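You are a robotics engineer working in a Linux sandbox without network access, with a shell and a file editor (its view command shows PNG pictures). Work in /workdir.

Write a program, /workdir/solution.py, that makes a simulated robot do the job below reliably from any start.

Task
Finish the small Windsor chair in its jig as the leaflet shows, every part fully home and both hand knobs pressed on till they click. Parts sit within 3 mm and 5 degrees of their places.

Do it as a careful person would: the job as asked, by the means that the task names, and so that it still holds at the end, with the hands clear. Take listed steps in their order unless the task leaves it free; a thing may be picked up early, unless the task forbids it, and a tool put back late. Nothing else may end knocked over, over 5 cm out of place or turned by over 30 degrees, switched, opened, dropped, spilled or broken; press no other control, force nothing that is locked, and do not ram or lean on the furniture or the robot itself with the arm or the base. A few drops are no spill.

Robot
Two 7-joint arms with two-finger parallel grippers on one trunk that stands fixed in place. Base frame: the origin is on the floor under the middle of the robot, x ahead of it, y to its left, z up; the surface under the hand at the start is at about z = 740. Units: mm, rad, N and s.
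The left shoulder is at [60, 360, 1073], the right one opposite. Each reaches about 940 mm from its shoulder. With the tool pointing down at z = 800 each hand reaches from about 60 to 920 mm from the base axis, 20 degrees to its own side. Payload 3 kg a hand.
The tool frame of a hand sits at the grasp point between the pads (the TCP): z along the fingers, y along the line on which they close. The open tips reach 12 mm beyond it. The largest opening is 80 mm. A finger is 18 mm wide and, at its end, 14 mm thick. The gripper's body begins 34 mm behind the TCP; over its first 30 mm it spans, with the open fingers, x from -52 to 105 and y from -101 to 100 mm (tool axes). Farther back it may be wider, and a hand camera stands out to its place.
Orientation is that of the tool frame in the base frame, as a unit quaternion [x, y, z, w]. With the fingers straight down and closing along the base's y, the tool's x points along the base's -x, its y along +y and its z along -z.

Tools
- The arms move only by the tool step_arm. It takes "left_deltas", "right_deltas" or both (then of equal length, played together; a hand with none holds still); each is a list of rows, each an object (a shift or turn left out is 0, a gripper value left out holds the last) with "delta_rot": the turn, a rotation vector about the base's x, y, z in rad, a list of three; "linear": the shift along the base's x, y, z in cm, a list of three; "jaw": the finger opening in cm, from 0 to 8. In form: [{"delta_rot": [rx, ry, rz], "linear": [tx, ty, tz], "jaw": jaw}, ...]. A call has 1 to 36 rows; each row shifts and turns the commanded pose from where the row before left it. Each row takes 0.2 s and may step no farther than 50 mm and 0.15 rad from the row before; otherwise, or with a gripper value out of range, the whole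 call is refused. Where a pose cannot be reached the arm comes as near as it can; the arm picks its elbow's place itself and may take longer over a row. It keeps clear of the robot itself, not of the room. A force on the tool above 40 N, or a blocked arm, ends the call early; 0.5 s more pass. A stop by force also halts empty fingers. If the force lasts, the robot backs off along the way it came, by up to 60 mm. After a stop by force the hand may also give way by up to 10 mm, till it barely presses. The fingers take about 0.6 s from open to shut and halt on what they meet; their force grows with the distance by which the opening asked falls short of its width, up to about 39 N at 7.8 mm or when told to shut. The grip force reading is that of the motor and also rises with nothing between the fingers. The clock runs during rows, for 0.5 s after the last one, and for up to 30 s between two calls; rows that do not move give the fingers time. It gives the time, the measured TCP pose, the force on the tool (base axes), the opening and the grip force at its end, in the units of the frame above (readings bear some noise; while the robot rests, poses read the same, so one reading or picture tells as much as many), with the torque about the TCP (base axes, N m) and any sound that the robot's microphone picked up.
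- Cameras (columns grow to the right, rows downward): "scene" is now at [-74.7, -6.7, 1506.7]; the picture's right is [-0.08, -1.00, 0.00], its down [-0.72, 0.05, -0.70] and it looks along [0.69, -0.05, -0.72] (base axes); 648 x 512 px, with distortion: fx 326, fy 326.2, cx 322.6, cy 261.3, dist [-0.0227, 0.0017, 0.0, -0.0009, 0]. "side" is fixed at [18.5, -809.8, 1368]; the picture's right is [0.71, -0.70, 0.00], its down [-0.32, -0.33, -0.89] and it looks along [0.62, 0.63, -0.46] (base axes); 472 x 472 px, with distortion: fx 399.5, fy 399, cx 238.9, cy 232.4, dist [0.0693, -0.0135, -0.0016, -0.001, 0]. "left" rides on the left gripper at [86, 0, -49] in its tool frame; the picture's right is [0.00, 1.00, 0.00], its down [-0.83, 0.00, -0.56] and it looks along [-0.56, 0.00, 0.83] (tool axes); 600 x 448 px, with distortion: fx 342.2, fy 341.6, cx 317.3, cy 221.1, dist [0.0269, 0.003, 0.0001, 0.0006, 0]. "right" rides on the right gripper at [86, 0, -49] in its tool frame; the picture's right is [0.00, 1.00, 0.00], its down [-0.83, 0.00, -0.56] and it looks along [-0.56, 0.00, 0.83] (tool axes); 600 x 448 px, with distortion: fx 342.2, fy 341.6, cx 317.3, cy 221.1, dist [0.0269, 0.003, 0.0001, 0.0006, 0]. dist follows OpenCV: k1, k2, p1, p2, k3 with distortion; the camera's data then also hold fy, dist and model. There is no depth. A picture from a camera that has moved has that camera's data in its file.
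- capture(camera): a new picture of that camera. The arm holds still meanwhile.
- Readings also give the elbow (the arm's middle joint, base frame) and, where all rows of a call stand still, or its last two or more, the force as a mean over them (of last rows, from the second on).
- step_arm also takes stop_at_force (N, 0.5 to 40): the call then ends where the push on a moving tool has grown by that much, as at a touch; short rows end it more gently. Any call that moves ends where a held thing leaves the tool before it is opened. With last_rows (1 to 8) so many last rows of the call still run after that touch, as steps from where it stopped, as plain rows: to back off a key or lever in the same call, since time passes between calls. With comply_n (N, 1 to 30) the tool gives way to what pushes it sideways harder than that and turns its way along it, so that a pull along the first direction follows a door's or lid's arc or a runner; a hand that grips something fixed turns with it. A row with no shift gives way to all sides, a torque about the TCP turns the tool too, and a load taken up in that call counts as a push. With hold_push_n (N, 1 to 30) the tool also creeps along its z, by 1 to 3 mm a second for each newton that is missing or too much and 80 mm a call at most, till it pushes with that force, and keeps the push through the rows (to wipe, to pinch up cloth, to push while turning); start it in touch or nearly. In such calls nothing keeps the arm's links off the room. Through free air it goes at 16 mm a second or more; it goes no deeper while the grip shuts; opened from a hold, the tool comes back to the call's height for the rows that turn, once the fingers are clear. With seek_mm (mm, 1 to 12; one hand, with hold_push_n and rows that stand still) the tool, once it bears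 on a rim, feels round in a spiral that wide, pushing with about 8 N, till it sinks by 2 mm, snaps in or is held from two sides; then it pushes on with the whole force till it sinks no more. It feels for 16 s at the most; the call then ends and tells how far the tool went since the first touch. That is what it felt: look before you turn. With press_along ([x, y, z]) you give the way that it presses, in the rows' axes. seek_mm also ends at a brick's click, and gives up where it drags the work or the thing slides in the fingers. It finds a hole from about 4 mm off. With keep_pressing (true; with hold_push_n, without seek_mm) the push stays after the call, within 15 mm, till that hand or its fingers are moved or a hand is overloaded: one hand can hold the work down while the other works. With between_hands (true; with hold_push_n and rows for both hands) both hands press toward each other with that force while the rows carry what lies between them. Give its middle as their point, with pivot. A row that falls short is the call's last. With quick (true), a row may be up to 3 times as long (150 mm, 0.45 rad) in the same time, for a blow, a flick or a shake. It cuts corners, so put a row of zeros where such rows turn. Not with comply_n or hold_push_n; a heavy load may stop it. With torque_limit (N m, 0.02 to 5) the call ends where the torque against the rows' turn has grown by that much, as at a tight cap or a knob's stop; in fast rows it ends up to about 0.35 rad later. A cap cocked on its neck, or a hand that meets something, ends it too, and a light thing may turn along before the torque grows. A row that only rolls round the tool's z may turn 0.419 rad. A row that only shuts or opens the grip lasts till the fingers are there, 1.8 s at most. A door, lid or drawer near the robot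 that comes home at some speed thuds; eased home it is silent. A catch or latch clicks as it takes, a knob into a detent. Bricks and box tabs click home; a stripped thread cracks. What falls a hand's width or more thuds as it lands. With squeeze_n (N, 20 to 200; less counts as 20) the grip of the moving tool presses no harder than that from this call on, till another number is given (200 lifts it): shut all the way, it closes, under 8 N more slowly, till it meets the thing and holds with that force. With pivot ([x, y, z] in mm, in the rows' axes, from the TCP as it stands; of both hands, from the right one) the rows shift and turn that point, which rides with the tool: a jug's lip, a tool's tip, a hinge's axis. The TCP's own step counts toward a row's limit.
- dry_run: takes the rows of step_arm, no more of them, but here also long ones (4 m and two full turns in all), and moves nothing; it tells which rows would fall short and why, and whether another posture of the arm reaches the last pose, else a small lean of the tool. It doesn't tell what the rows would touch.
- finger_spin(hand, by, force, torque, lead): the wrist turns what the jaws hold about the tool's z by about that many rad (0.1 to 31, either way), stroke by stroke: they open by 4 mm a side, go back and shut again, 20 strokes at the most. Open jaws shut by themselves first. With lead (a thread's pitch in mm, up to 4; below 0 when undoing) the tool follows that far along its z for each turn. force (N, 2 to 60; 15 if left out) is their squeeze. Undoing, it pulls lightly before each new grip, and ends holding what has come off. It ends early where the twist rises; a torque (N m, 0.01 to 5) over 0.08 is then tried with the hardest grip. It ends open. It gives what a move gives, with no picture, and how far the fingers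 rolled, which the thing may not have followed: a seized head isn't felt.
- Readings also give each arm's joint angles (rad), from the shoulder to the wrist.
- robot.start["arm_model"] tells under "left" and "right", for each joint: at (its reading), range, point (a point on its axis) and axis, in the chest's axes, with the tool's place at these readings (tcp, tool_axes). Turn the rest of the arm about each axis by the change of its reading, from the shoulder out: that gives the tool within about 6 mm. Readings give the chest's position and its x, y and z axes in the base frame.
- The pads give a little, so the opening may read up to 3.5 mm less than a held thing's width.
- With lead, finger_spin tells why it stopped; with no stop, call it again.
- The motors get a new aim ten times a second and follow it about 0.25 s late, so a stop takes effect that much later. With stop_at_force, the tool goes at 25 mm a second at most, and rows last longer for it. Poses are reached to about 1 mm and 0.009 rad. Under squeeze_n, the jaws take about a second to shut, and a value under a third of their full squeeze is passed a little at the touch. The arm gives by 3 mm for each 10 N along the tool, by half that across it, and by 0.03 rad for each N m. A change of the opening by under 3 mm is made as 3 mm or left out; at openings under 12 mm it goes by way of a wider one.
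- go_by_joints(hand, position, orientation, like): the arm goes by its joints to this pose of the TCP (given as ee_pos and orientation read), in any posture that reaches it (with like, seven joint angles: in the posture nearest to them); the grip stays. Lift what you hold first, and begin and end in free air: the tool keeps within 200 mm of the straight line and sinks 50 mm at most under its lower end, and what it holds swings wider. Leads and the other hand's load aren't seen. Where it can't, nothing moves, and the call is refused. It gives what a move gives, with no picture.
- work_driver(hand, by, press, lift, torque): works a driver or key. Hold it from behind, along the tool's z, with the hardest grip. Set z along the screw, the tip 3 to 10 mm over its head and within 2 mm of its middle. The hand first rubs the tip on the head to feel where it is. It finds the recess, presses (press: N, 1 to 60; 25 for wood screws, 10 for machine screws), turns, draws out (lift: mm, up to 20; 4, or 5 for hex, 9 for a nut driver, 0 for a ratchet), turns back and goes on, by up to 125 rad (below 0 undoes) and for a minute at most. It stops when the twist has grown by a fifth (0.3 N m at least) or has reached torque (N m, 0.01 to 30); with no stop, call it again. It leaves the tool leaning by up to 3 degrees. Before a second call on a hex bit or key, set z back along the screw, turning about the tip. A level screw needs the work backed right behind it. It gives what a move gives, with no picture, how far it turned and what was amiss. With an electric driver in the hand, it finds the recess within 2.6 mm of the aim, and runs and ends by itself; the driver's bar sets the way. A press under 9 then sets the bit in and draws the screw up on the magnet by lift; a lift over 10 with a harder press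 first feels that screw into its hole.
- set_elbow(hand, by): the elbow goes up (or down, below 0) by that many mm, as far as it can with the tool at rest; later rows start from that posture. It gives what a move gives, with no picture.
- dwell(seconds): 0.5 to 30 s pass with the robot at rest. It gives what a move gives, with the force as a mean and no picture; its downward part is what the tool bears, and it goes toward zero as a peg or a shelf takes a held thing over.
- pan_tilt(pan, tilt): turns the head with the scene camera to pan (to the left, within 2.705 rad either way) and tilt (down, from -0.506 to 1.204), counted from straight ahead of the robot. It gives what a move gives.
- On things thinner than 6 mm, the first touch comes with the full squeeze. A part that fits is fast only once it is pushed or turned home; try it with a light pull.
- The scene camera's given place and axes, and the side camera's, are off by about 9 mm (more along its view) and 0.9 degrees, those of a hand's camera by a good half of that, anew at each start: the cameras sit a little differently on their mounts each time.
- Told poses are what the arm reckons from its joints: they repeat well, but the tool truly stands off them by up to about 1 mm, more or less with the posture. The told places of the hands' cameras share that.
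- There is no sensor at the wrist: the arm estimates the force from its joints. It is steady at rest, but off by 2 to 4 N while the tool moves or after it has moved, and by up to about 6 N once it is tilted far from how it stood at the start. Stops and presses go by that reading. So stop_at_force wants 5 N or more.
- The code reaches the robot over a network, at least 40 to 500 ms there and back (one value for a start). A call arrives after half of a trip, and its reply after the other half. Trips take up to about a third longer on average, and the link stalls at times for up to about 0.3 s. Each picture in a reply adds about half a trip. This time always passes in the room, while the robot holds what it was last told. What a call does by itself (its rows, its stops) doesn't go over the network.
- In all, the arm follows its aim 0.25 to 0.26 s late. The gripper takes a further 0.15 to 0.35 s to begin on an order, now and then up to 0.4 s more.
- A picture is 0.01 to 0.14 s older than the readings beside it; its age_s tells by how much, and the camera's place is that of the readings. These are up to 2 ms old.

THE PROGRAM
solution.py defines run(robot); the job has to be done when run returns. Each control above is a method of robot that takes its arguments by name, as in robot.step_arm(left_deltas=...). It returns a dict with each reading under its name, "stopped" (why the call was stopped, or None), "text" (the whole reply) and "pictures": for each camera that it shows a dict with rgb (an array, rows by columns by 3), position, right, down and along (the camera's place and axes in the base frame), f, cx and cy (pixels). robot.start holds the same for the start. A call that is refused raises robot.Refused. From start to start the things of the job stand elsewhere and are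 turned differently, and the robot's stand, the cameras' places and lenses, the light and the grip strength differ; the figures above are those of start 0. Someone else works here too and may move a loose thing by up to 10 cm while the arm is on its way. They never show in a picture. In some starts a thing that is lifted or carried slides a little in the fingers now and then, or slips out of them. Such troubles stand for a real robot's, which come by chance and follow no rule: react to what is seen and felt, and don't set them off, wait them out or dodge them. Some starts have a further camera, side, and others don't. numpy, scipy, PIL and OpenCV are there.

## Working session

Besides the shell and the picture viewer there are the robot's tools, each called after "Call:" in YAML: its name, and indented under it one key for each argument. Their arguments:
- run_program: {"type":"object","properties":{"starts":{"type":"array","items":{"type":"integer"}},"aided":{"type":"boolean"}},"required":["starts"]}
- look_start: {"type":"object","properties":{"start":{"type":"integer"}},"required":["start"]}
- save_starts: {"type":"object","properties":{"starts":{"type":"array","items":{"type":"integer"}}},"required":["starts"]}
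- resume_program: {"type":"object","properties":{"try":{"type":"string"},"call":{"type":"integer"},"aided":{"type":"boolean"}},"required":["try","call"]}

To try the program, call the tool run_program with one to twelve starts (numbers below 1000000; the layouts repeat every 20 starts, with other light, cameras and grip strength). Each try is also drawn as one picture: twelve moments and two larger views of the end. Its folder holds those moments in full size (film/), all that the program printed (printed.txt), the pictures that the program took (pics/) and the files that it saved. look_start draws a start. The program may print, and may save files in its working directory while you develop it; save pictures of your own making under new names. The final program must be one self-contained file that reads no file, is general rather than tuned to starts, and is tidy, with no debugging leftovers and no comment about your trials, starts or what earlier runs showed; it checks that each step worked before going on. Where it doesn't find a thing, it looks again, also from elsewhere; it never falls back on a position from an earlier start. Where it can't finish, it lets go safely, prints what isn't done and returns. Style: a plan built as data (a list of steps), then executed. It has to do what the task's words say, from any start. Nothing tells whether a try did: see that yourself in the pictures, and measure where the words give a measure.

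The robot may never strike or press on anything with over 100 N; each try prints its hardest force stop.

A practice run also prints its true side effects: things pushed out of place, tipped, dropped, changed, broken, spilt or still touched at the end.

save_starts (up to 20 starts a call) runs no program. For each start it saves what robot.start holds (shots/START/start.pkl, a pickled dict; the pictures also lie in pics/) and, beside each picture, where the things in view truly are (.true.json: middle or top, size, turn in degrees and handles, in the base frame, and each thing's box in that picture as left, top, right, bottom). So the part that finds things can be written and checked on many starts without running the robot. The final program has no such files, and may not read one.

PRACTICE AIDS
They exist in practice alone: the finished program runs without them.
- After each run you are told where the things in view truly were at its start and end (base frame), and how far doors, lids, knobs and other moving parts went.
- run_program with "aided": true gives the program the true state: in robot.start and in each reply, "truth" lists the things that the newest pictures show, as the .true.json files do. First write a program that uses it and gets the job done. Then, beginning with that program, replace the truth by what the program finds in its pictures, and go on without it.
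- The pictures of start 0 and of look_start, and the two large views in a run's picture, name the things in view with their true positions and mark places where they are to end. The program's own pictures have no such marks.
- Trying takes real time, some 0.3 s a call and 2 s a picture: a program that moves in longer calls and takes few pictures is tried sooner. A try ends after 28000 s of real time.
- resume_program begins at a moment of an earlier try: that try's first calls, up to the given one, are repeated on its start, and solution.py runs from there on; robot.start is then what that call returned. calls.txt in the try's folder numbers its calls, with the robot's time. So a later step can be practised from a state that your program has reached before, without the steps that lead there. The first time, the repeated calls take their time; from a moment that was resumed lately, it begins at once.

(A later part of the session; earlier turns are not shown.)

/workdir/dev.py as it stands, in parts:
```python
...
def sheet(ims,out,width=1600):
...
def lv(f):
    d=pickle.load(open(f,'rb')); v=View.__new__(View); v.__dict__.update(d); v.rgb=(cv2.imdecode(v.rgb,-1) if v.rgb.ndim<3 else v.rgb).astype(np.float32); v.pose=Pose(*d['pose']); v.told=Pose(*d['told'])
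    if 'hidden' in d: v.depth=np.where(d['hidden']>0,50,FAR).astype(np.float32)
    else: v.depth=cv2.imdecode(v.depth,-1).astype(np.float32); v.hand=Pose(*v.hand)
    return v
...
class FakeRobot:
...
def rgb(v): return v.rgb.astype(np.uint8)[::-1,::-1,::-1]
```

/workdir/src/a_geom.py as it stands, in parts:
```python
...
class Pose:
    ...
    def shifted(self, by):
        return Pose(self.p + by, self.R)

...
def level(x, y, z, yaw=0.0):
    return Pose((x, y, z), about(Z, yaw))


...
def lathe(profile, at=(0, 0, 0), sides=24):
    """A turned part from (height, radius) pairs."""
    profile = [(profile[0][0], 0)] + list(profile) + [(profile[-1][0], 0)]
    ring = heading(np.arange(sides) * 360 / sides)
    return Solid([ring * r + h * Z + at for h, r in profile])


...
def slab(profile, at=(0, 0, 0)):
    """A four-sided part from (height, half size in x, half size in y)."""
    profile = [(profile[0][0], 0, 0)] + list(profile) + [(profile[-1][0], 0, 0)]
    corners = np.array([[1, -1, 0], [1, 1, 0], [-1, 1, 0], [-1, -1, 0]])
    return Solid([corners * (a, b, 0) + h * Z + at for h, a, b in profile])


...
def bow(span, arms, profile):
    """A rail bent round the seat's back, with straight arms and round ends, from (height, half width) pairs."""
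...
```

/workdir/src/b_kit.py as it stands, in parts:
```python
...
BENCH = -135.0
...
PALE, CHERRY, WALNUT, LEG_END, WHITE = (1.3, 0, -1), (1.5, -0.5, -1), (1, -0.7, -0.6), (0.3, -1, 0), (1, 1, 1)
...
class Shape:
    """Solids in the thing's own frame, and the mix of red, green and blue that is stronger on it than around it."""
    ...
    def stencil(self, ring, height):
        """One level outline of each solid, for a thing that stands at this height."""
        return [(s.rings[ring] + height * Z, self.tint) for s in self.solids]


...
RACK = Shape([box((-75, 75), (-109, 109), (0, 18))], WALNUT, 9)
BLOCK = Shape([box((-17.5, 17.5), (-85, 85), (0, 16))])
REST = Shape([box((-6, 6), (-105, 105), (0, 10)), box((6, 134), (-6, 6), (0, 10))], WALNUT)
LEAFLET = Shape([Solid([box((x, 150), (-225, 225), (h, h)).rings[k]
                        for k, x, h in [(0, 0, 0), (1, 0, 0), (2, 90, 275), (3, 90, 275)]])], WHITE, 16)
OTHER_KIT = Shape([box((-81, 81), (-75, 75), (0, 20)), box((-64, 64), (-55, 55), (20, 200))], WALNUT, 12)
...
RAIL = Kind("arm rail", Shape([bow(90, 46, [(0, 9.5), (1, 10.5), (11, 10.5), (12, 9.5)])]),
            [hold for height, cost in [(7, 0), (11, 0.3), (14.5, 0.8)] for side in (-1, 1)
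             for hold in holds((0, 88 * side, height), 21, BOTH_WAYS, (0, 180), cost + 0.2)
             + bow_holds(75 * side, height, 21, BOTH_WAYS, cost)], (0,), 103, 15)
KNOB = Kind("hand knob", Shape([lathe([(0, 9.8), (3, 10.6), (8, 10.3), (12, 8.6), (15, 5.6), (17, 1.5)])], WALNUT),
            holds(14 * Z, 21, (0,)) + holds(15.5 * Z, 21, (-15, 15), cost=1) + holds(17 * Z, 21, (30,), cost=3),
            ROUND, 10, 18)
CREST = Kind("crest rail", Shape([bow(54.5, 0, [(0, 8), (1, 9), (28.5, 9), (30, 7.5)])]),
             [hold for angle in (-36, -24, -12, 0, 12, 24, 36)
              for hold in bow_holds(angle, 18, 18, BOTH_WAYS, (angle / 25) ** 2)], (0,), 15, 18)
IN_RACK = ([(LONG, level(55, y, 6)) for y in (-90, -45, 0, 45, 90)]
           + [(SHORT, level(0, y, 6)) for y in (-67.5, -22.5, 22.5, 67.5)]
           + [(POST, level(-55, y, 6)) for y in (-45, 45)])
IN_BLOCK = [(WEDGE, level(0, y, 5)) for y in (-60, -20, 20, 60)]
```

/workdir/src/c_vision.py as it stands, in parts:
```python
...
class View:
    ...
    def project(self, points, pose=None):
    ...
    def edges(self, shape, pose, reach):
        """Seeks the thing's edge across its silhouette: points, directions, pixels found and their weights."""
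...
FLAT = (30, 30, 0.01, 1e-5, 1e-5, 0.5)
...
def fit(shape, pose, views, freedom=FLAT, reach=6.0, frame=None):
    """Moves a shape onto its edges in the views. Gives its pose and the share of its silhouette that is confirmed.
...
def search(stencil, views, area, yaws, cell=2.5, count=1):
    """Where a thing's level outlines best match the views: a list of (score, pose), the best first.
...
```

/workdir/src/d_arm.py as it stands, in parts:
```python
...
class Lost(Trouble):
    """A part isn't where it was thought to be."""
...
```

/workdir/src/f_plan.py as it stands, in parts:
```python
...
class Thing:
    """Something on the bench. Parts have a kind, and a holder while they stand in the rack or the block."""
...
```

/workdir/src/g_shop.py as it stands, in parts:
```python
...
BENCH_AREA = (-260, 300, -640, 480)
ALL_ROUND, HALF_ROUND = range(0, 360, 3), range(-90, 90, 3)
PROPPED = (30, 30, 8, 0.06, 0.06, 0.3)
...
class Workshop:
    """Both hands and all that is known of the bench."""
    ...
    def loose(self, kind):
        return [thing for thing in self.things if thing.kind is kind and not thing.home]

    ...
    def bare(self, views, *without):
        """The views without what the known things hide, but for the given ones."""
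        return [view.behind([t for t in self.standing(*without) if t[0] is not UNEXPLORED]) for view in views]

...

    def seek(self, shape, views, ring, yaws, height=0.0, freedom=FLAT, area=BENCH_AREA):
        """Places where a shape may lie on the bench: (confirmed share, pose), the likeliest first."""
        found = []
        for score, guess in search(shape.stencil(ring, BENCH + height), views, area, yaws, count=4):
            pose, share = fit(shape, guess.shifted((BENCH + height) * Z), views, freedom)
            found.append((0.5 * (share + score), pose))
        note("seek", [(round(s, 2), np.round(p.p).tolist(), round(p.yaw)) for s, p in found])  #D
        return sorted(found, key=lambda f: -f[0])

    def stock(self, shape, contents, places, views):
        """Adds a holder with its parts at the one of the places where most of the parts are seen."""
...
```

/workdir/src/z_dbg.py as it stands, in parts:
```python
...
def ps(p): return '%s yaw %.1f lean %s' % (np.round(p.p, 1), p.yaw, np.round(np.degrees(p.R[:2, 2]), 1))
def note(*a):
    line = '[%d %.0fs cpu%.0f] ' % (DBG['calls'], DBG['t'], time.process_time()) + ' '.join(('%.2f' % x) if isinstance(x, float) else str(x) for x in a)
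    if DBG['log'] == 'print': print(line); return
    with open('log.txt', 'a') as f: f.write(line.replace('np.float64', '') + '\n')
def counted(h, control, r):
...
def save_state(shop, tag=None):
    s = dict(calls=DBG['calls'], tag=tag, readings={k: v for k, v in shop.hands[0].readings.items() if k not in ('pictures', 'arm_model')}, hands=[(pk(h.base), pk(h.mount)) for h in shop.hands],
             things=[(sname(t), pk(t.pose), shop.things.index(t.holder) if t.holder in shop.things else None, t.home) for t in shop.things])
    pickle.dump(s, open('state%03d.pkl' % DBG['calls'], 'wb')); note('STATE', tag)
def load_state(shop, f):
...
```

```bash
cd /workdir && grep -h -E "seat|calibr|TROUBLE|!" runs/011_start*/log.txt | cut -c1-130; python - <<'E'
s=open('src/g_shop.py').read()
s=s[:s.index("    def seek(self")]
s+='''    def seek(self, shape, views, stencil, yaws, height=0.0, freedom=FLAT, area=BENCH_AREA):
        """Places where a shape may lie on the bench, as (how well it matches, pose), the likeliest first."""
        found = []
        for score, guess in search(stencil, views, area, yaws, count=5):
            pose, share = fit(shape, guess.shifted((BENCH + height) * Z), views, freedom)
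            found.append((0.5 * (share + score), pose))
        note("seek", [(round(s, 2), np.round(p.p).astype(int).tolist(), round(p.yaw)) for s, p in found])  #D
        return sorted(found, key=lambda f: -f[0])

    def seek_bow(self, kind, views):
        height, freedom = (8, PROPPED) if kind is RAIL else (0, FLAT)
        return self.seek(kind.shape, views, kind.shape.stencil(3, BENCH + height), ALL_ROUND, height, freedom)

    def seek_holder(self, shape, contents, views):
        """Places of a rack or block, judged by how well its parts show there too."""
        def filled(pose):
            return np.mean([fit(kind.shape, pose * spot, views, FLAT, 3)[1] for kind, spot in contents[::2]])

        places = [pose * level(0, 0, 0, spin) for _, pose in self.seek(shape, views, shape.stencil(2, BENCH), HALF_ROUND)[:3]
                  for spin in (0, 180)]
        return sorted(((filled(pose), pose) for pose in places), key=lambda f: -f[0])

    def take_stock(self, views):
        """Notes the large things that the views show, each hiding its place from the next."""
        for kind in (RAIL, CREST):
            match, pose = self.seek_bow(kind, self.bare(views))[0]
            note(kind.name, match)  #D
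            if match < 0.6:
                raise Lost(f"the {kind.name} isn't to be seen")
            self.things.append(Thing(kind.shape, pose, kind))
        for shape, contents in ((BLOCK, IN_BLOCK), (RACK, IN_RACK)):
            match, pose = self.seek_holder(shape, contents, self.bare(views))[0]
            note(contents[0][0].name, match, ps(pose))  #D
            if match < 0.45:
                raise Lost(f"the {contents[0][0].name}s aren't to be seen")
            holder = Thing(shape, pose)
            self.things += [holder] + [Thing(kind.shape, pose * spot, kind, holder) for kind, spot in contents]
        foot = [(np.array([[0, 210, BENCH], [0, -210, BENCH]]), WHITE)]
        score, pose = search(foot, self.bare(views), (130, 400, -500, 400), range(-45, 46, 2))[0]
        note("leaflet", score, ps(pose))  #D
        if score > 0.6:
            self.things.append(Thing(LEAFLET, pose.shifted(BENCH * Z)))
        for shape, outline, yaws in ((OTHER_KIT, Shape(OTHER_KIT.solids[:1], WALNUT), HALF_ROUND), (REST, REST, ALL_ROUND)):
            match, pose = self.seek(outline, self.bare(views), outline.stencil(2, BENCH), yaws)[0]
            if match > 0.3:
                self.things.append(Thing(shape, pose))
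'''
open('src/g_shop.py','w').write(s)
E
cat > t.py <<'E'
from dev import *
ims=[]
for s in map(int,sys.argv[2:]):
    d=f'runs/{sys.argv[1]}_start{s}'; f=sorted(glob.glob(d+'/state*'))[0]; sh=Workshop(FakeRobot()); S=load_state(sh,f); sh.things=sh.things[:2]
    vs=[lv(f'{d}/{t}.pkl') for t in S['tag']]; print('==',s)
    log=[]; note=lambda *a: log.append(a)
    sh.take_stock(vs)
    sh.seek(KNOB.shape,sh.bare(vs),KNOB.shape.stencil(3,BENCH),[0])
    print(*[' '.join('%.2f'%x if isinstance(x,float) else str(x).split(' lean')[0] for x in a) for a in log if a[0]!='seek'],sep='; ')
    for a in log[-3:]: print('  ',str(a[1][:3] if a is not log[-1] else a[1]).replace('np.float64',''))
    save_state(sh,S['tag']); os.rename(glob.glob('state*.pkl')[0],f'{d}/stock.pkl')
E
time python t.py 011 0 1 2 3 4 5 6 7 8 9
```

```text
[3 5s cpu1] seat 0.61 [592.5 -87.5   0. ] yaw 0.0 lean [0. 0.]
[21 30s cpu2] calibrated [612.3 -99.6 875.1] yaw 0.1 lean [-0.  0.] [-5.66  3.5   1.18  0.01  0.01  0.01]
[48 70s cpu3] calibrated [611.4 -99.9 874.8] yaw -0.1 lean [0. 0.] [ 0.34 -0.52  9.98 -0.   -0.    0.01]
[3 4s cpu1] seat 0.60 [510.  -42.5   0. ] yaw 0.0 lean [0. 0.]
[21 26s cpu2] calibrated [512.  -50.1 875.2] yaw -0.0 lean [-0.  0.] [ 3.34 -0.16  8.1   0.    0.01 -0.01]
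[48 62s cpu3] calibrated [511.6 -49.7 874.6] yaw -0.0 lean [-0. -0.] [-2.64 -2.66 -2.17 -0.    0.   -0.  ]
[3 4s cpu1] seat 0.66 [552.5 -52.5   0. ] yaw 3.0 lean [0. 0.]
[21 25s cpu2] calibrated [562.6 -49.5 875. ] yaw 0.0 lean [-0. -0.] [ 3.53  0.67  3.29 -0.01  0.    0.01]
[48 58s cpu3] calibrated [562.6 -50.2 874.7] yaw 0.0 lean [-0. -0.] [-3.74  0.02  6.03  0.    0.   -0.  ]
[3 4s cpu1] seat 0.63 [492.5  45.    0. ] yaw 0.0 lean [0. 0.]
[21 25s cpu2] calibrated [512.6  49.9 875.5] yaw 0.0 lean [-0. -0.] [  0.61  -1.02 -13.54   0.     0.01  -0.  ]
[48 64s cpu3] calibrated [511.2  50.1 873.7] yaw -0.1 lean [0. 0.] [  2.14   4.26 -18.38   0.    -0.01   0.  ]
[3 4s cpu1] seat 0.58 [ 662.5 -140.     0. ] yaw 0.0 lean [0. 0.]
[21 27s cpu2] calibrated [ 662.2 -149.5  874.1] yaw 0.0 lean [-0. -0.] [-4.18 -3.76  5.62  0.    0.   -0.01]
[48 66s cpu3] calibrated [ 660.9 -148.9  874.2] yaw 0.0 lean [ 0. -0.] [-3.91  2.74 -6.66 -0.01 -0.    0.  ]
[3 4s cpu1] seat 0.62 [ 447.5 -147.5    0. ] yaw 0.0 lean [0. 0.]
[21 27s cpu2] calibrated [ 461.6 -150.2  874.6] yaw -0.0 lean [-0. -0.] [-4.6   3.85  0.06 -0.    0.    0.  ]
[48 64s cpu3] calibrated [ 461.1 -149.7  875.5] yaw -0.1 lean [-0. -0.] [ 1.33  3.9   6.07 -0.02 -0.01 -0.  ]
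[3 4s cpu1] seat 0.58 [ 655.  -147.5    0. ] yaw -3.0 lean [0. 0.]
[21 23s cpu2] calibrated [ 662.  -150.2  875.1] yaw 0.1 lean [-0.  0.] [ 1.54  3.66 -7.87  0.01  0.   -0.  ]
[48 59s cpu3] calibrated [ 662.  -149.3  875.1] yaw -0.1 lean [-0.  0.] [ 0.97  1.15 -0.69  0.   -0.01  0.  ]
[3 5s cpu1] seat 0.55 [595.  60.   0.] yaw 0.0 lean [0. 0.]
[21 31s cpu2] calibrated [612.1  50.5 875.1] yaw 0.0 lean [-0. -0.] [-2.14 -0.36  1.99  0.01 -0.    0.01]
[48 74s cpu3] calibrated [612.8  50.2 874.9] yaw -0.1 lean [-0. -0.] [-0.34 -1.   -1.06 -0.    0.01 -0.  ]
[3 4s cpu1] seat 0.66 [512.5   2.5   0. ] yaw 3.0 lean [0. 0.]
[21 27s cpu2] calibrated [513.2  -0.1 875.7] yaw 0.0 lean [-0.  0.] [ 0.34 -1.73  6.91 -0.   -0.01 -0.01]
[48 66s cpu3] calibrated [512.9  -0.  874.5] yaw -0.1 lean [-0.  0.] [-0.43 -4.48 -3.54 -0.   -0.01 -0.  ]
[3 4s cpu1] seat 0.57 [577.5 -37.5   0. ] yaw 0.0 lean [0. 0.]
[21 26s cpu2] calibrated [562.2 -50.4 874.9] yaw -0.1 lean [-0.  0.] [ 0.47 -3.25 -5.59 -0.01 -0.01  0.  ]
[48 61s cpu3] calibrated [561.8 -50.9 874.1] yaw -0.1 lean [-0.  0.] [ 3.44 -2.15 -4.5  -0.    0.   -0.  ]
== 0
[57 0s cpu2] seek [(0.84, [69, -276, -128], 79), (0.53, [82, -272, -131], 130), (0.5, [56, -266, -127], 21), (0.39, [87, -254, -128], -159), (0.38, [-242, -60, -123], -27)]
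[57 0s cpu2] arm rail 0.84
[57 0s cpu3] seek [(0.84, [-243, -70, -135], 10), (0.55, [82, -274, -135], 128), (0.58, [50, -268, -135], 32), (0.52, [67, -279, -135], 88), (0.63, [-242, -75, -135], 28)]
[57 0s cpu3] crest rail 0.84
[57 0s cpu4] seek [(0.85, [-123, 215, -135], -32), (0.69, [-129, 204, -135], -32), (0.67, [-113, 231, -135], -32), (0.63, [-140, 187, -135], -32), (0.63, [-105, 243, -135], -32)]
[57 0s cpu4] wedge 0.85 [-122.5  214.9 -135. ] yaw -31.8 lean [-0. -0.]
[57 0s cpu5] seek [(0.59, [105, 280, -135], 27), (0.52, [11, -45, -135], -90), (0.43, [11, 56, -135], -90), (0.37, [88, 271, -135], 26), (0.5, [51, -11, -135], 0)]
[57 0s cpu7] long spindle 0.89 [ 105.   280.3 -135. ] yaw 26.5 lean [-0. -0.]
[57 0s cpu7] leaflet 0.94 [ 222.5 -302.5    0. ] yaw -1.0 lean [0. 0.]
[57 0s cpu8] seek [(0.51, [-54, -513, -135], 1), (0.44, [-54, -539, -135], 1), (0.67, [117, 254, -135], -63), (0.41, [84, 308, -135], 26), (0.35, [-54, -507, -135], 1)]
[57 0s cpu10] seek [(0.6, [7, -281, -135], 0), (0.42, [209, -282, -135], 179), (0.45, [-81, 445, -135], 90), (0.45, [-224, 446, -135], 0), (0.37, [-225, -470, -135], 0)]
[57 0s cpu10] seek [(0.81, [-163, -169, -135], -6), (0.77, [-144, -251, -135], 0), (0.44, [-18, -628, -135], 2), (0.41, [-227, 409, -135], 4), (0.39, [10, -566, -135], 2)]

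[57 0s cpu10] STATE ['p023', 'p025', 'p027', 'p029', 'p050', 'p052', 'p054', 'p056']
== 1
[57 0s cpu11] seek [(0.88, [109, -334, -132], 169), (0.57, [106, -320, -129], -136), (0.58, [102, -345, -129], 120), (0.36, [-94, -466, -126], 110), (0.35, [103, -333, -131], -12)]
[57 0s cpu11] arm rail 0.88
[57 0s cpu12] seek [(0.84, [-94, -466, -135], 110), (0.62, [110, -329, -135], -169), (0.57, [108, -340, -135], 149), (0.63, [-88, -462, -135], 133), (0.55, [105, -320, -135], -132)]
[57 0s cpu12] crest rail 0.84
[57 0s cpu13] seek [(0.87, [-121, 328, -135], -28), (0.76, [-122, 325, -135], -28), (0.69, [-115, 338, -135], -28), (0.61, [-136, 300, -135], -28), (0.62, [-105, 357, -135], -28)]
[57 0s cpu14] wedge 0.97 [-122.4  325.1 -135. ] yaw 152.0 lean [-0. -0.]
[57 0s cpu15] seek [(0.63, [100, 309, -135], 1), (0.53, [11, 44, -135], -90), (0.5, [10, -45, -135], -90), (0.35, [77, 308, -135], 0), (0.52, [100, 309, -135], 1)]
[57 0s cpu17] long spindle 0.89 [  99.6  308.5 -135. ] yaw 0.8 lean [-0. -0.]
[57 0s cpu17] leaflet 0.94 [ 242.5 -180.     0. ] yaw 3.0 lean [0. 0.]
[57 0s cpu18] seek [(0.47, [92, 343, -135], 1), (0.44, [-53, -511, -135], 0), (0.44, [93, 275, -135], 1), (0.45, [-54, -538, -135], 1), (0.29, [-54, -498, -135], 1)]
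[57 0s cpu19] seek [(0.64, [25, -246, -135], -21), (0.42, [73, 446, -135], 90), (0.37, [147, 446, -135], 90), (0.4, [-80, 446, -135], 90), (0.34, [139, 446, -135], 90)]
[57 0s cpu20] seek [(0.8, [-151, 87, -135], -5), (0.77, [-127, -245, -135], 7), (0.46, [-8, -633, -135], -1), (0.37, [-228, -168, -135], 2), (0.43, [10, -563, -135], 0)]

[57 0s cpu20] STATE ['p023', 'p025', 'p027', 'p029', 'p050', 'p052', 'p054', 'p056']
== 2
[57 0s cpu21] seek [(0.88, [46, -319, -124], 2), (0.54, [51, -306, -124], -49), (0.52, [53, -331, -125], 58), (0.48, [-57, -299, -131], 91), (0.67, [46, -319, -124], 2)]
[57 0s cpu21] arm rail 0.88
[57 0s cpu22] seek [(0.84, [-48, -296, -135], 127), (0.64, [48, -308, -135], -41), (0.59, [45, -327, -135], 25), (0.61, [-55, -300, -135], 97), (0.62, [-43, -292, -135], 150)]
[57 0s cpu22] crest rail 0.84
[57 0s cpu23] seek [(0.86, [-151, 165, -135], -13), (0.71, [-152, 160, -135], -13), (0.7, [-148, 176, -135], -13), (0.62, [-158, 133, -135], -13), (0.64, [-143, 198, -135], -13)]
[57 0s cpu24] wedge 0.95 [-150.8  165.3 -135. ] yaw 167.3 lean [-0.  0.]
[57 0s cpu25] seek [(0.61, [21, 267, -135], 12), (0.45, [11, 57, -135], -90), (0.54, [11, -44, -135], -90), (0.43, [14, 297, -135], 12), (0.51, [51, -10, -135], 0)]
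[57 0s cpu27] long spindle 0.86 [  20.7  266.8 -135. ] yaw 11.8 lean [0. 0.]
[57 0s cpu27] leaflet 0.94 [ 232.5 -300.     0. ] yaw -3.0 lean [0. 0.]
[57 0s cpu28] seek [(0.46, [-53, -512, -135], 0), (0.52, [14, 294, -135], -78), (0.53, [26, 238, -135], -78), (0.44, [-54, -539, -135], 1), (0.34, [-55, -500, -135], 1)]
[57 0s cpu29] seek [(0.55, [38, -319, -135], 2), (0.33, [-51, -464, -135], -90), (0.4, [218, -319, -135], 178), (0.27, [-112, -463, -135], -88), (0.41, [70, 446, -135], 90)]
[57 0s cpu30] seek [(0.85, [-147, -340, -135], -6), (0.82, [-96, -336, -135], 7), (0.43, [-10, -630, -135], -3), (0.46, [-147, -330, -135], 3), (0.42, [-123, -460, -135], -3)]

[57 0s cpu30] STATE ['p023', 'p025', 'p027', 'p029', 'p050', 'p052', 'p054', 'p056']
== 3
[57 0s cpu31] seek [(0.84, [70, -395, -133], 91), (0.58, [56, -389, -131], 37), (0.58, [82, -389, -133], 142), (0.42, [-203, -219, -124], 54), (0.41, [-206, -200, -126], -37)]
[57 0s cpu31] arm rail 0.84
[57 0s cpu32] seek [(0.81, [-209, -206, -135], -7), (0.52, [81, -388, -135], 154), (0.53, [46, -390, -135], 27), (0.59, [-208, -213, -135], 22), (0.51, [57, -398, -135], 75)]
[57 0s cpu32] crest rail 0.81
[57 0s cpu33] seek [(0.89, [-143, 320, -135], 14), (0.72, [-141, 310, -135], 14), (0.7, [-148, 340, -135], 14), (0.66, [-135, 287, -135], 14), (0.64, [-151, 352, -135], 14)]
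[57 0s cpu34] wedge 0.79 [-142.8  319.8 -135. ] yaw 13.7 lean [ 0. -0.]
[57 0s cpu35] seek [(0.7, [45, 280, -135], -14), (0.57, [11, -45, -135], -90), (0.46, [11, 60, -135], -90), (0.48, [52, 309, -135], -14), (0.41, [60, 276, -135], -13)]
[57 0s cpu36] long spindle 0.85 [  45.1  280.3 -135. ] yaw -13.6 lean [-0.  0.]
[57 0s cpu37] leaflet 0.96 [ 205. -210.    0.] yaw -3.0 lean [0. 0.]
[57 0s cpu38] seek [(0.47, [-54, -512, -135], 1), (0.65, [38, 254, -135], 77), (0.58, [51, 308, -135], 77), (0.39, [-53, -530, -135], 1), (0.4, [55, 325, -135], 76)]
[57 0s cpu39] seek [(0.62, [12, -272, -135], -2), (0.35, [-50, -464, -135], -90), (0.42, [189, -280, -135], 177), (0.45, [197, 447, -135], 90), (0.48, [19, -115, -135], -93)]
[57 0s cpu39] seek [(0.83, [-149, -416, -135], 3), (0.79, [-178, -106, -135], 1), (0.47, [-175, -94, -135], 6), (0.43, [120, -620, -135], -2), (0.44, [-229, -213, -135], 7)]

[57 0s cpu39] STATE ['p023', 'p025', 'p027', 'p029', 'p050', 'p052', 'p054', 'p056']
== 4
[57 0s cpu41] seek [(0.83, [124, -252, -133], -178), (0.57, [118, -265, -131], 126), (0.56, [118, -240, -131], -127), (0.4, [-96, -345, -124], 122), (0.45, [105, -237, -129], -77)]
[57 0s cpu41] arm rail 0.83
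[57 0s cpu42] seek [(0.84, [-97, -345, -135], 120), (0.56, [123, -253, -135], -178), (0.56, [119, -265, -135], 135), (0.54, [118, -241, -135], -132), (0.57, [-92, -340, -135], 147)]
[57 0s cpu42] crest rail 0.84
[57 0s cpu43] seek [(0.9, [-135, 207, -135], -12), (0.74, [-136, 200, -135], -12), (0.73, [-131, 227, -135], -12), (0.65, [-142, 174, -135], -12), (0.68, [-128, 239, -135], -12)]
[57 0s cpu43] wedge 0.93 [-135.   206.6 -135. ] yaw 168.4 lean [-0. -0.]
[57 0s cpu44] seek [(0.71, [36, 312, -135], 2), (0.48, [11, 57, -135], -90), (0.57, [10, -45, -135], -90), (0.46, [48, 313, -135], 1), (0.42, [11, 65, -135], -91)]
[57 0s cpu46] long spindle 0.85 [  35.9  312.5 -135. ] yaw 1.8 lean [-0.  0.]
[57 0s cpu46] leaflet 0.94 [ 232.5 -332.5    0. ] yaw 7.0 lean [0. 0.]
[57 0s cpu47] seek [(0.47, [-54, -510, -135], 0), (0.67, [36, 285, -135], -88), (0.61, [34, 340, -135], -88), (0.47, [-53, -538, -135], 0), (0.35, [-54, -498, -135], 1)]
[57 0s cpu49] seek [(0.69, [-5, -284, -135], 1), (0.5, [-6, -254, -135], -179), (0.48, [-4, -325, -135], 1), (0.34, [-50, -463, -135], -90), (0.42, [-5, -291, -135], -179)]
[57 0s cpu49] seek [(0.79, [-156, -428, -135], 2), (0.75, [-164, -123, -135], 3), (0.43, [-162, -111, -135], 0), (0.48, [-8, -632, -135], 8), (0.41, [-48, -564, -135], 3)]

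[57 0s cpu49] STATE ['p023', 'p025', 'p027', 'p029', 'p050', 'p052', 'p054', 'p056']
== 5
[57 0s cpu50] seek [(0.81, [48, -322, -130], -1), (0.52, [56, -309, -129], -59), (0.5, [63, -339, -127], 85), (0.44, [33, -323, -126], -2), (0.41, [-142, -261, -124], -85)]
[57 0s cpu50] arm rail 0.81
[57 0s cpu52] seek [(0.74, [-155, -269, -135], -23), (0.55, [50, -311, -135], -44), (0.55, [53, -336, -135], 58), (0.53, [48, -331, -135], 33), (0.61, [-153, -266, -135], -35)]
[57 0s cpu52] crest rail 0.74
[57 0s cpu52] seek [(0.89, [-116, 320, -135], 10), (0.72, [-115, 312, -135], 10), (0.64, [-110, 286, -135], 10), (0.72, [-118, 330, -135], 10), (0.6, [-110, 285, -135], 10)]
[57 0s cpu53] wedge 0.91 [-116.1  319.9 -135. ] yaw -170.1 lean [-0. -0.]
[57 0s cpu54] seek [(0.69, [92, 271, -135], -22), (0.57, [11, -45, -135], -90), (0.4, [11, 65, -135], -90), (0.58, [51, -11, -135], 0), (0.51, [11, -24, -135], -90)]
[57 0s cpu56] long spindle 0.86 [  92.2  271.4 -135. ] yaw -21.9 lean [-0. -0.]
[57 0s cpu56] leaflet 0.96 [ 195. -175.    0.] yaw -1.0 lean [0. 0.]
[57 0s cpu57] seek [(0.52, [-52, -512, -135], 0), (0.47, [98, 306, -135], -22), (0.42, [73, 243, -135], -22), (0.49, [-52, -539, -135], 0), (0.39, [-54, -498, -135], 1)]
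[57 0s cpu58] seek [(0.71, [7, -280, -135], 0), (0.54, [7, -239, -135], 0), (0.48, [7, -269, -135], 180), (0.55, [-224, -496, -135], 180), (0.48, [180, -282, -135], 179)]
[57 0s cpu59] seek [(0.82, [-81, -176, -135], -2), (0.8, [-161, -49, -135], 5), (0.42, [-227, -321, -135], 1), (0.42, [-227, -273, -135], -3), (0.4, [-78, -166, -135], -5)]

[57 0s cpu59] STATE ['p023', 'p025', 'p027', 'p029', 'p050', 'p052', 'p054', 'p056']
== 6
[57 0s cpu60] seek [(0.81, [107, -330, -129], 97), (0.59, [97, -328, -128], 61), (0.54, [119, -321, -132], 151), (0.39, [-191, -321, -123], 42), (0.39, [-192, -301, -125], -38)]
[57 0s cpu60] arm rail 0.81
[57 0s cpu61] seek [(0.81, [-195, -312, -135], 11), (0.5, [116, -325, -135], 144), (0.6, [-195, -307, -135], -6), (0.47, [83, -332, -135], 48), (0.49, [107, -331, -135], 107)]
[57 0s cpu61] crest rail 0.81
[57 0s cpu62] seek [(0.87, [-139, 290, -135], -10), (0.71, [-142, 278, -135], -10), (0.72, [-139, 294, -135], -10), (0.64, [-145, 258, -135], -10), (0.66, [-134, 323, -135], -10)]
[57 0s cpu63] wedge 0.89 [-139.5  290.4 -135. ] yaw 170.4 lean [ 0. -0.]
[57 0s cpu64] seek [(0.65, [59, 278, -135], -25), (0.53, [11, -46, -135], -90), (0.39, [11, 58, -135], -90), (0.39, [38, 287, -135], -25), (0.42, [69, 273, -135], -25)]
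[57 0s cpu66] long spindle 0.88 [  58.8  277.7 -135. ] yaw -24.9 lean [-0.  0.]
[57 0s cpu66] leaflet 0.93 [ 260.  -147.5    0. ] yaw -5.0 lean [0. 0.]
[57 0s cpu67] seek [(0.46, [66, 311, -135], -24), (0.46, [38, 250, -135], -25), (0.46, [-53, -512, -135], 0), (0.49, [-53, -539, -135], 0), (0.38, [-54, -498, -135], 1)]
[57 0s cpu68] seek [(0.59, [8, -280, -135], 0), (0.45, [8, -116, -135], -90), (0.44, [71, 445, -135], 90), (0.4, [141, 445, -135], 90), (0.44, [8, -247, -135], 0)]
[57 0s cpu69] seek [(0.71, [-191, -279, -135], -3), (0.75, [-166, -69, -135], -1), (0.49, [-166, -54, -135], 1), (0.39, [146, 449, -135], 2), (0.42, [74, 449, -135], 0)]

[57 0s cpu69] STATE ['p023', 'p025', 'p027', 'p029', 'p050', 'p052', 'p054', 'p056']
== 7
[57 0s cpu70] seek [(0.89, [-44, -311, -124], 8), (0.52, [-34, -324, -125], 68), (0.54, [-39, -298, -124], -46), (0.36, [-21, -295, -124], -115), (0.41, [-57, -313, -124], 8)]
[57 0s cpu70] arm rail 0.89
[57 0s cpu71] seek [(0.79, [-101, -38, -135], -144), (0.64, [-41, -299, -135], -36), (0.62, [-42, -319, -135], 31), (0.51, [-34, -323, -135], 69), (0.57, [-99, -45, -135], -170)]
[57 0s cpu71] crest rail 0.79
[57 0s cpu72] seek [(0.8, [-132, 253, -135], -19), (0.64, [-134, 247, -135], -19), (0.63, [-129, 262, -135], -19), (0.58, [-143, 222, -135], -19), (0.6, [-122, 284, -135], -19)]
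[57 0s cpu73] wedge 0.86 [-132.4  252.9 -135. ] yaw 160.7 lean [0. 0.]
[57 0s cpu74] seek [(0.51, [91, 276, -135], 24), (0.54, [11, -45, -135], -90), (0.4, [11, 59, -135], -90), (0.51, [11, -11, -135], -90), (0.42, [91, 276, -135], 24)]
[57 0s cpu75] long spindle 0.87 [  90.5  276.3 -135. ] yaw 24.2 lean [-0.  0.]
[57 0s cpu75] leaflet 0.95 [ 195.  -302.5    0. ] yaw 7.0 lean [0. 0.]
[57 0s cpu76] seek [(0.54, [104, 251, -135], -65), (0.53, [77, 302, -135], -66), (0.47, [-52, -538, -135], 0), (0.37, [-52, -511, -135], 0), (0.35, [96, 264, -135], -64)]
[57 0s cpu78] seek [(0.57, [-52, -312, -135], 7), (0.46, [73, 446, -135], 90), (0.33, [-46, -469, -135], 90), (0.31, [-55, -289, -135], -173), (0.39, [146, 446, -135], 90)]
[57 0s cpu78] seek [(0.83, [-170, -457, -135], -2), (0.81, [-161, -402, -135], 5), (0.46, [-7, -631, -135], -1), (0.39, [10, -562, -135], 2), (0.45, [-17, -628, -135], 3)]

[57 0s cpu78] STATE ['p023', 'p025', 'p027', 'p029', 'p050', 'p052', 'p054', 'p056']
== 8
[57 0s cpu80] seek [(0.84, [138, -262, -134], -175), (0.58, [134, -275, -131], 133), (0.56, [132, -251, -131], -125), (0.39, [-125, -480, -130], 63), (0.36, [-107, -478, -130], 133)]
[57 0s cpu80] arm rail 0.84
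[57 0s cpu81] seek [(0.81, [-117, -483, -135], 92), (0.58, [135, -271, -135], 163), (0.57, [134, -259, -135], -154), (0.6, [-111, -482, -135], 112), (0.56, [-124, -482, -135], 68)]
[57 0s cpu81] crest rail 0.81
[57 0s cpu81] seek [(0.81, [-163, 265, -135], -3), (0.65, [-164, 250, -135], -3), (0.65, [-163, 275, -135], -3), (0.61, [-165, 236, -135], -3), (0.61, [-161, 298, -135], -3)]
[57 0s cpu82] wedge 0.90 [-163.3  264.5 -135. ] yaw 176.7 lean [ 0. -0.]
[57 0s cpu83] seek [(0.61, [4, 298, -135], 8), (0.45, [11, 56, -135], -91), (0.55, [11, -45, -135], -90), (0.38, [15, 300, -135], 8), (0.53, [11, -13, -135], -90)]
[57 0s cpu85] long spindle 0.84 [   4.1  298.4 -135. ] yaw 7.6 lean [ 0. -0.]
[57 0s cpu85] leaflet 0.95 [ 232.5 -307.5    0. ] yaw -3.0 lean [0. 0.]
[57 0s cpu86] seek [(0.44, [-53, -510, -135], 0), (0.54, [0, 327, -135], -83), (0.55, [7, 272, -135], -82), (0.46, [-54, -538, -135], 1), (0.33, [-54, -498, -135], 1)]
[57 0s cpu87] seek [(0.69, [7, -280, -135], 0), (0.41, [7, -274, -135], 180), (0.39, [7, -289, -135], -180), (0.37, [7, -246, -135], 180), (0.33, [-51, -463, -135], -90)]
[57 0s cpu88] seek [(0.82, [-176, -16, -135], -1), (0.79, [-105, -191, -135], 4), (0.42, [-13, -629, -135], 2), (0.49, [-173, -7, -135], -8), (0.46, [-103, -184, -135], -2)]

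[57 0s cpu88] STATE ['p023', 'p025', 'p027', 'p029', 'p050', 'p052', 'p054', 'p056']
== 9
[57 0s cpu89] seek [(0.85, [47, -251, -122], 5), (0.54, [52, -263, -123], 51), (0.55, [52, -238, -122], -51), (0.68, [47, -251, -122], 5), (0.42, [-160, -308, -122], -44)]
[57 0s cpu89] arm rail 0.85
[57 0s cpu90] seek [(0.85, [-164, -318, -135], -3), (0.63, [50, -240, -135], -42), (0.65, [46, -255, -135], 14), (0.62, [51, -263, -135], 51), (0.6, [-163, -324, -135], 20)]
[57 0s cpu90] crest rail 0.85
[57 0s cpu91] seek [(0.86, [-130, 299, -135], -16), (0.69, [-133, 290, -135], -16), (0.63, [-139, 267, -135], -16), (0.68, [-127, 311, -135], -16), (0.64, [-121, 331, -135], -16)]
[57 0s cpu92] wedge 0.90 [-130.2  299.5 -135. ] yaw -16.2 lean [-0.  0.]
[57 0s cpu93] seek [(0.63, [25, 305, -135], 2), (0.4, [37, 305, -135], 2), (0.55, [10, 43, -135], -90), (0.54, [11, -45, -135], -90), (0.51, [10, -8, -135], -90)]
[57 0s cpu94] long spindle 0.88 [  25.4  304.6 -135. ] yaw 1.7 lean [0. 0.]
[57 0s cpu95] leaflet 0.94 [ 212.5 -165.     0. ] yaw -7.0 lean [0. 0.]
[57 0s cpu95] seek [(0.58, [23, 333, -135], -88), (0.62, [25, 277, -135], -88), (0.45, [-52, -538, -135], 0), (0.41, [-52, -511, -135], 0), (0.38, [24, 298, -135], -89)]
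[57 0s cpu97] seek [(0.67, [8, -280, -135], 0), (0.43, [8, -269, -135], 180), (0.41, [7, -289, -135], 180), (0.42, [8, -258, -135], 180), (0.45, [74, 445, -135], 90)]
[57 0s cpu98] seek [(0.74, [-147, -198, -135], -2), (0.72, [-122, 25, -135], -4), (0.43, [11, -562, -135], -1), (0.44, [-9, -629, -135], 2), (0.42, [-228, -236, -135], 1)]

[57 0s cpu98] STATE ['p023', 'p025', 'p027', 'p029', 'p050', 'p052', 'p054', 'p056']
real	1m37.811s
user	1m36.511s
sys	0m1.279s
```

```bash
cd /workdir && cat >> dev.py <<'E'
def cost(shape,pose,views):
    e=[]
    for v in views:
        E=v.edges(shape,pose,1.5); r=((v.project(pose(E[0]))-E[2])*E[1]).sum(1); e.append(np.minimum(r*r,1)*E[3]+(1-E[3]))
    return np.concatenate(e).mean()
def tune(make,p0,pose,views,step,freedom=FLAT):
    p=np.array(p0,float)
    for it in range(3):
        for k in range(len(p)):
            c=[]
            for d in (-2,-1,0,1,2):
                q=p.copy(); q[k]+=d*step[k]/(1+it); sh=make(*q); po,_=fit(sh,pose,views,freedom,reach=3); c.append((cost(sh,po,views),d,q,po))
            _,_,p,pose=min(c,key=lambda c:c[:2])
    return p,round(float(cost(make(*p),pose,views)),2),ps(pose)
E
cat > t.py <<'E'
from dev import *
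ims=[]
for s in (4,7,8):
    d=f'runs/011_start{s}'; sh=Workshop(FakeRobot()); S=load_state(sh,d+'/stock.pkl')
    vs=[lv(f'{d}/{t}.pkl') for t in S['tag'][4:]]
    print(tune(lambda a,b,h:Shape([slab([(0,a,b),(h,a,b)])],WALNUT),(81,88,20),level(-53,-525,BENCH),vs,(1,1,1.5)))
    print(tune(lambda a,b,h:Shape([bow(a,0,[(0,b-1),(1,b),(h-1.5,b),(h,b-1.5)])]),(54.5,9,30),sh.loose(CREST)[0].pose,vs,(.5,.2,.5)))
    ims.append(rgb(vs[3]))
    if s==7:
        for p in ([-110,-495],[-55,-495],[0,-495]):
            print(tune(lambda r,h:Shape([lathe([(20,r),(h,r)])]),(6,190),level(*p,BENCH),vs,(.5,6)))
sheet(ims,'v/a.png',1800)
E
python t.py
```

```text
(array([80.33, 87.  , 19.5 ]), 0.59, '[ -54.  -527.9 -135. ] yaw -0.1 lean [0. 0.]')
(array([53.75,  9.  , 30.75]), 0.03, '[ -97.3 -345.3 -135. ] yaw 120.0 lean [ 0. -0.]')
(array([79. , 87. , 21.5]), 0.7, '[ -54.3 -524.7 -135. ] yaw -0.1 lean [-0.  0.]')
(array([53.75,  9.  , 30.33]), 0.1, '[-101.4  -38.2 -135. ] yaw -143.1 lean [-0.  0.]')
(array([  6.5, 181. ]), 0.48, '[-108.1 -492.5 -135. ] yaw -25.6 lean [ 0. -0.]')
(array([  6.5, 179. ]), 0.43, '[ -53.4 -492.2 -135. ] yaw -19.5 lean [-0. -0.]')
(array([  6.08, 170.  ]), 0.48, '[   2.  -492.4 -135. ] yaw -9.0 lean [-0.  0.]')
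(array([79. , 85.5, 20. ]), 0.56, '[ -52.9 -527.5 -135. ] yaw -0.2 lean [-0.  0.]')
(array([54. ,  9.1, 29.5]), 0.23, '[-116.8 -482.9 -135. ] yaw 92.6 lean [0. 0.]')
```

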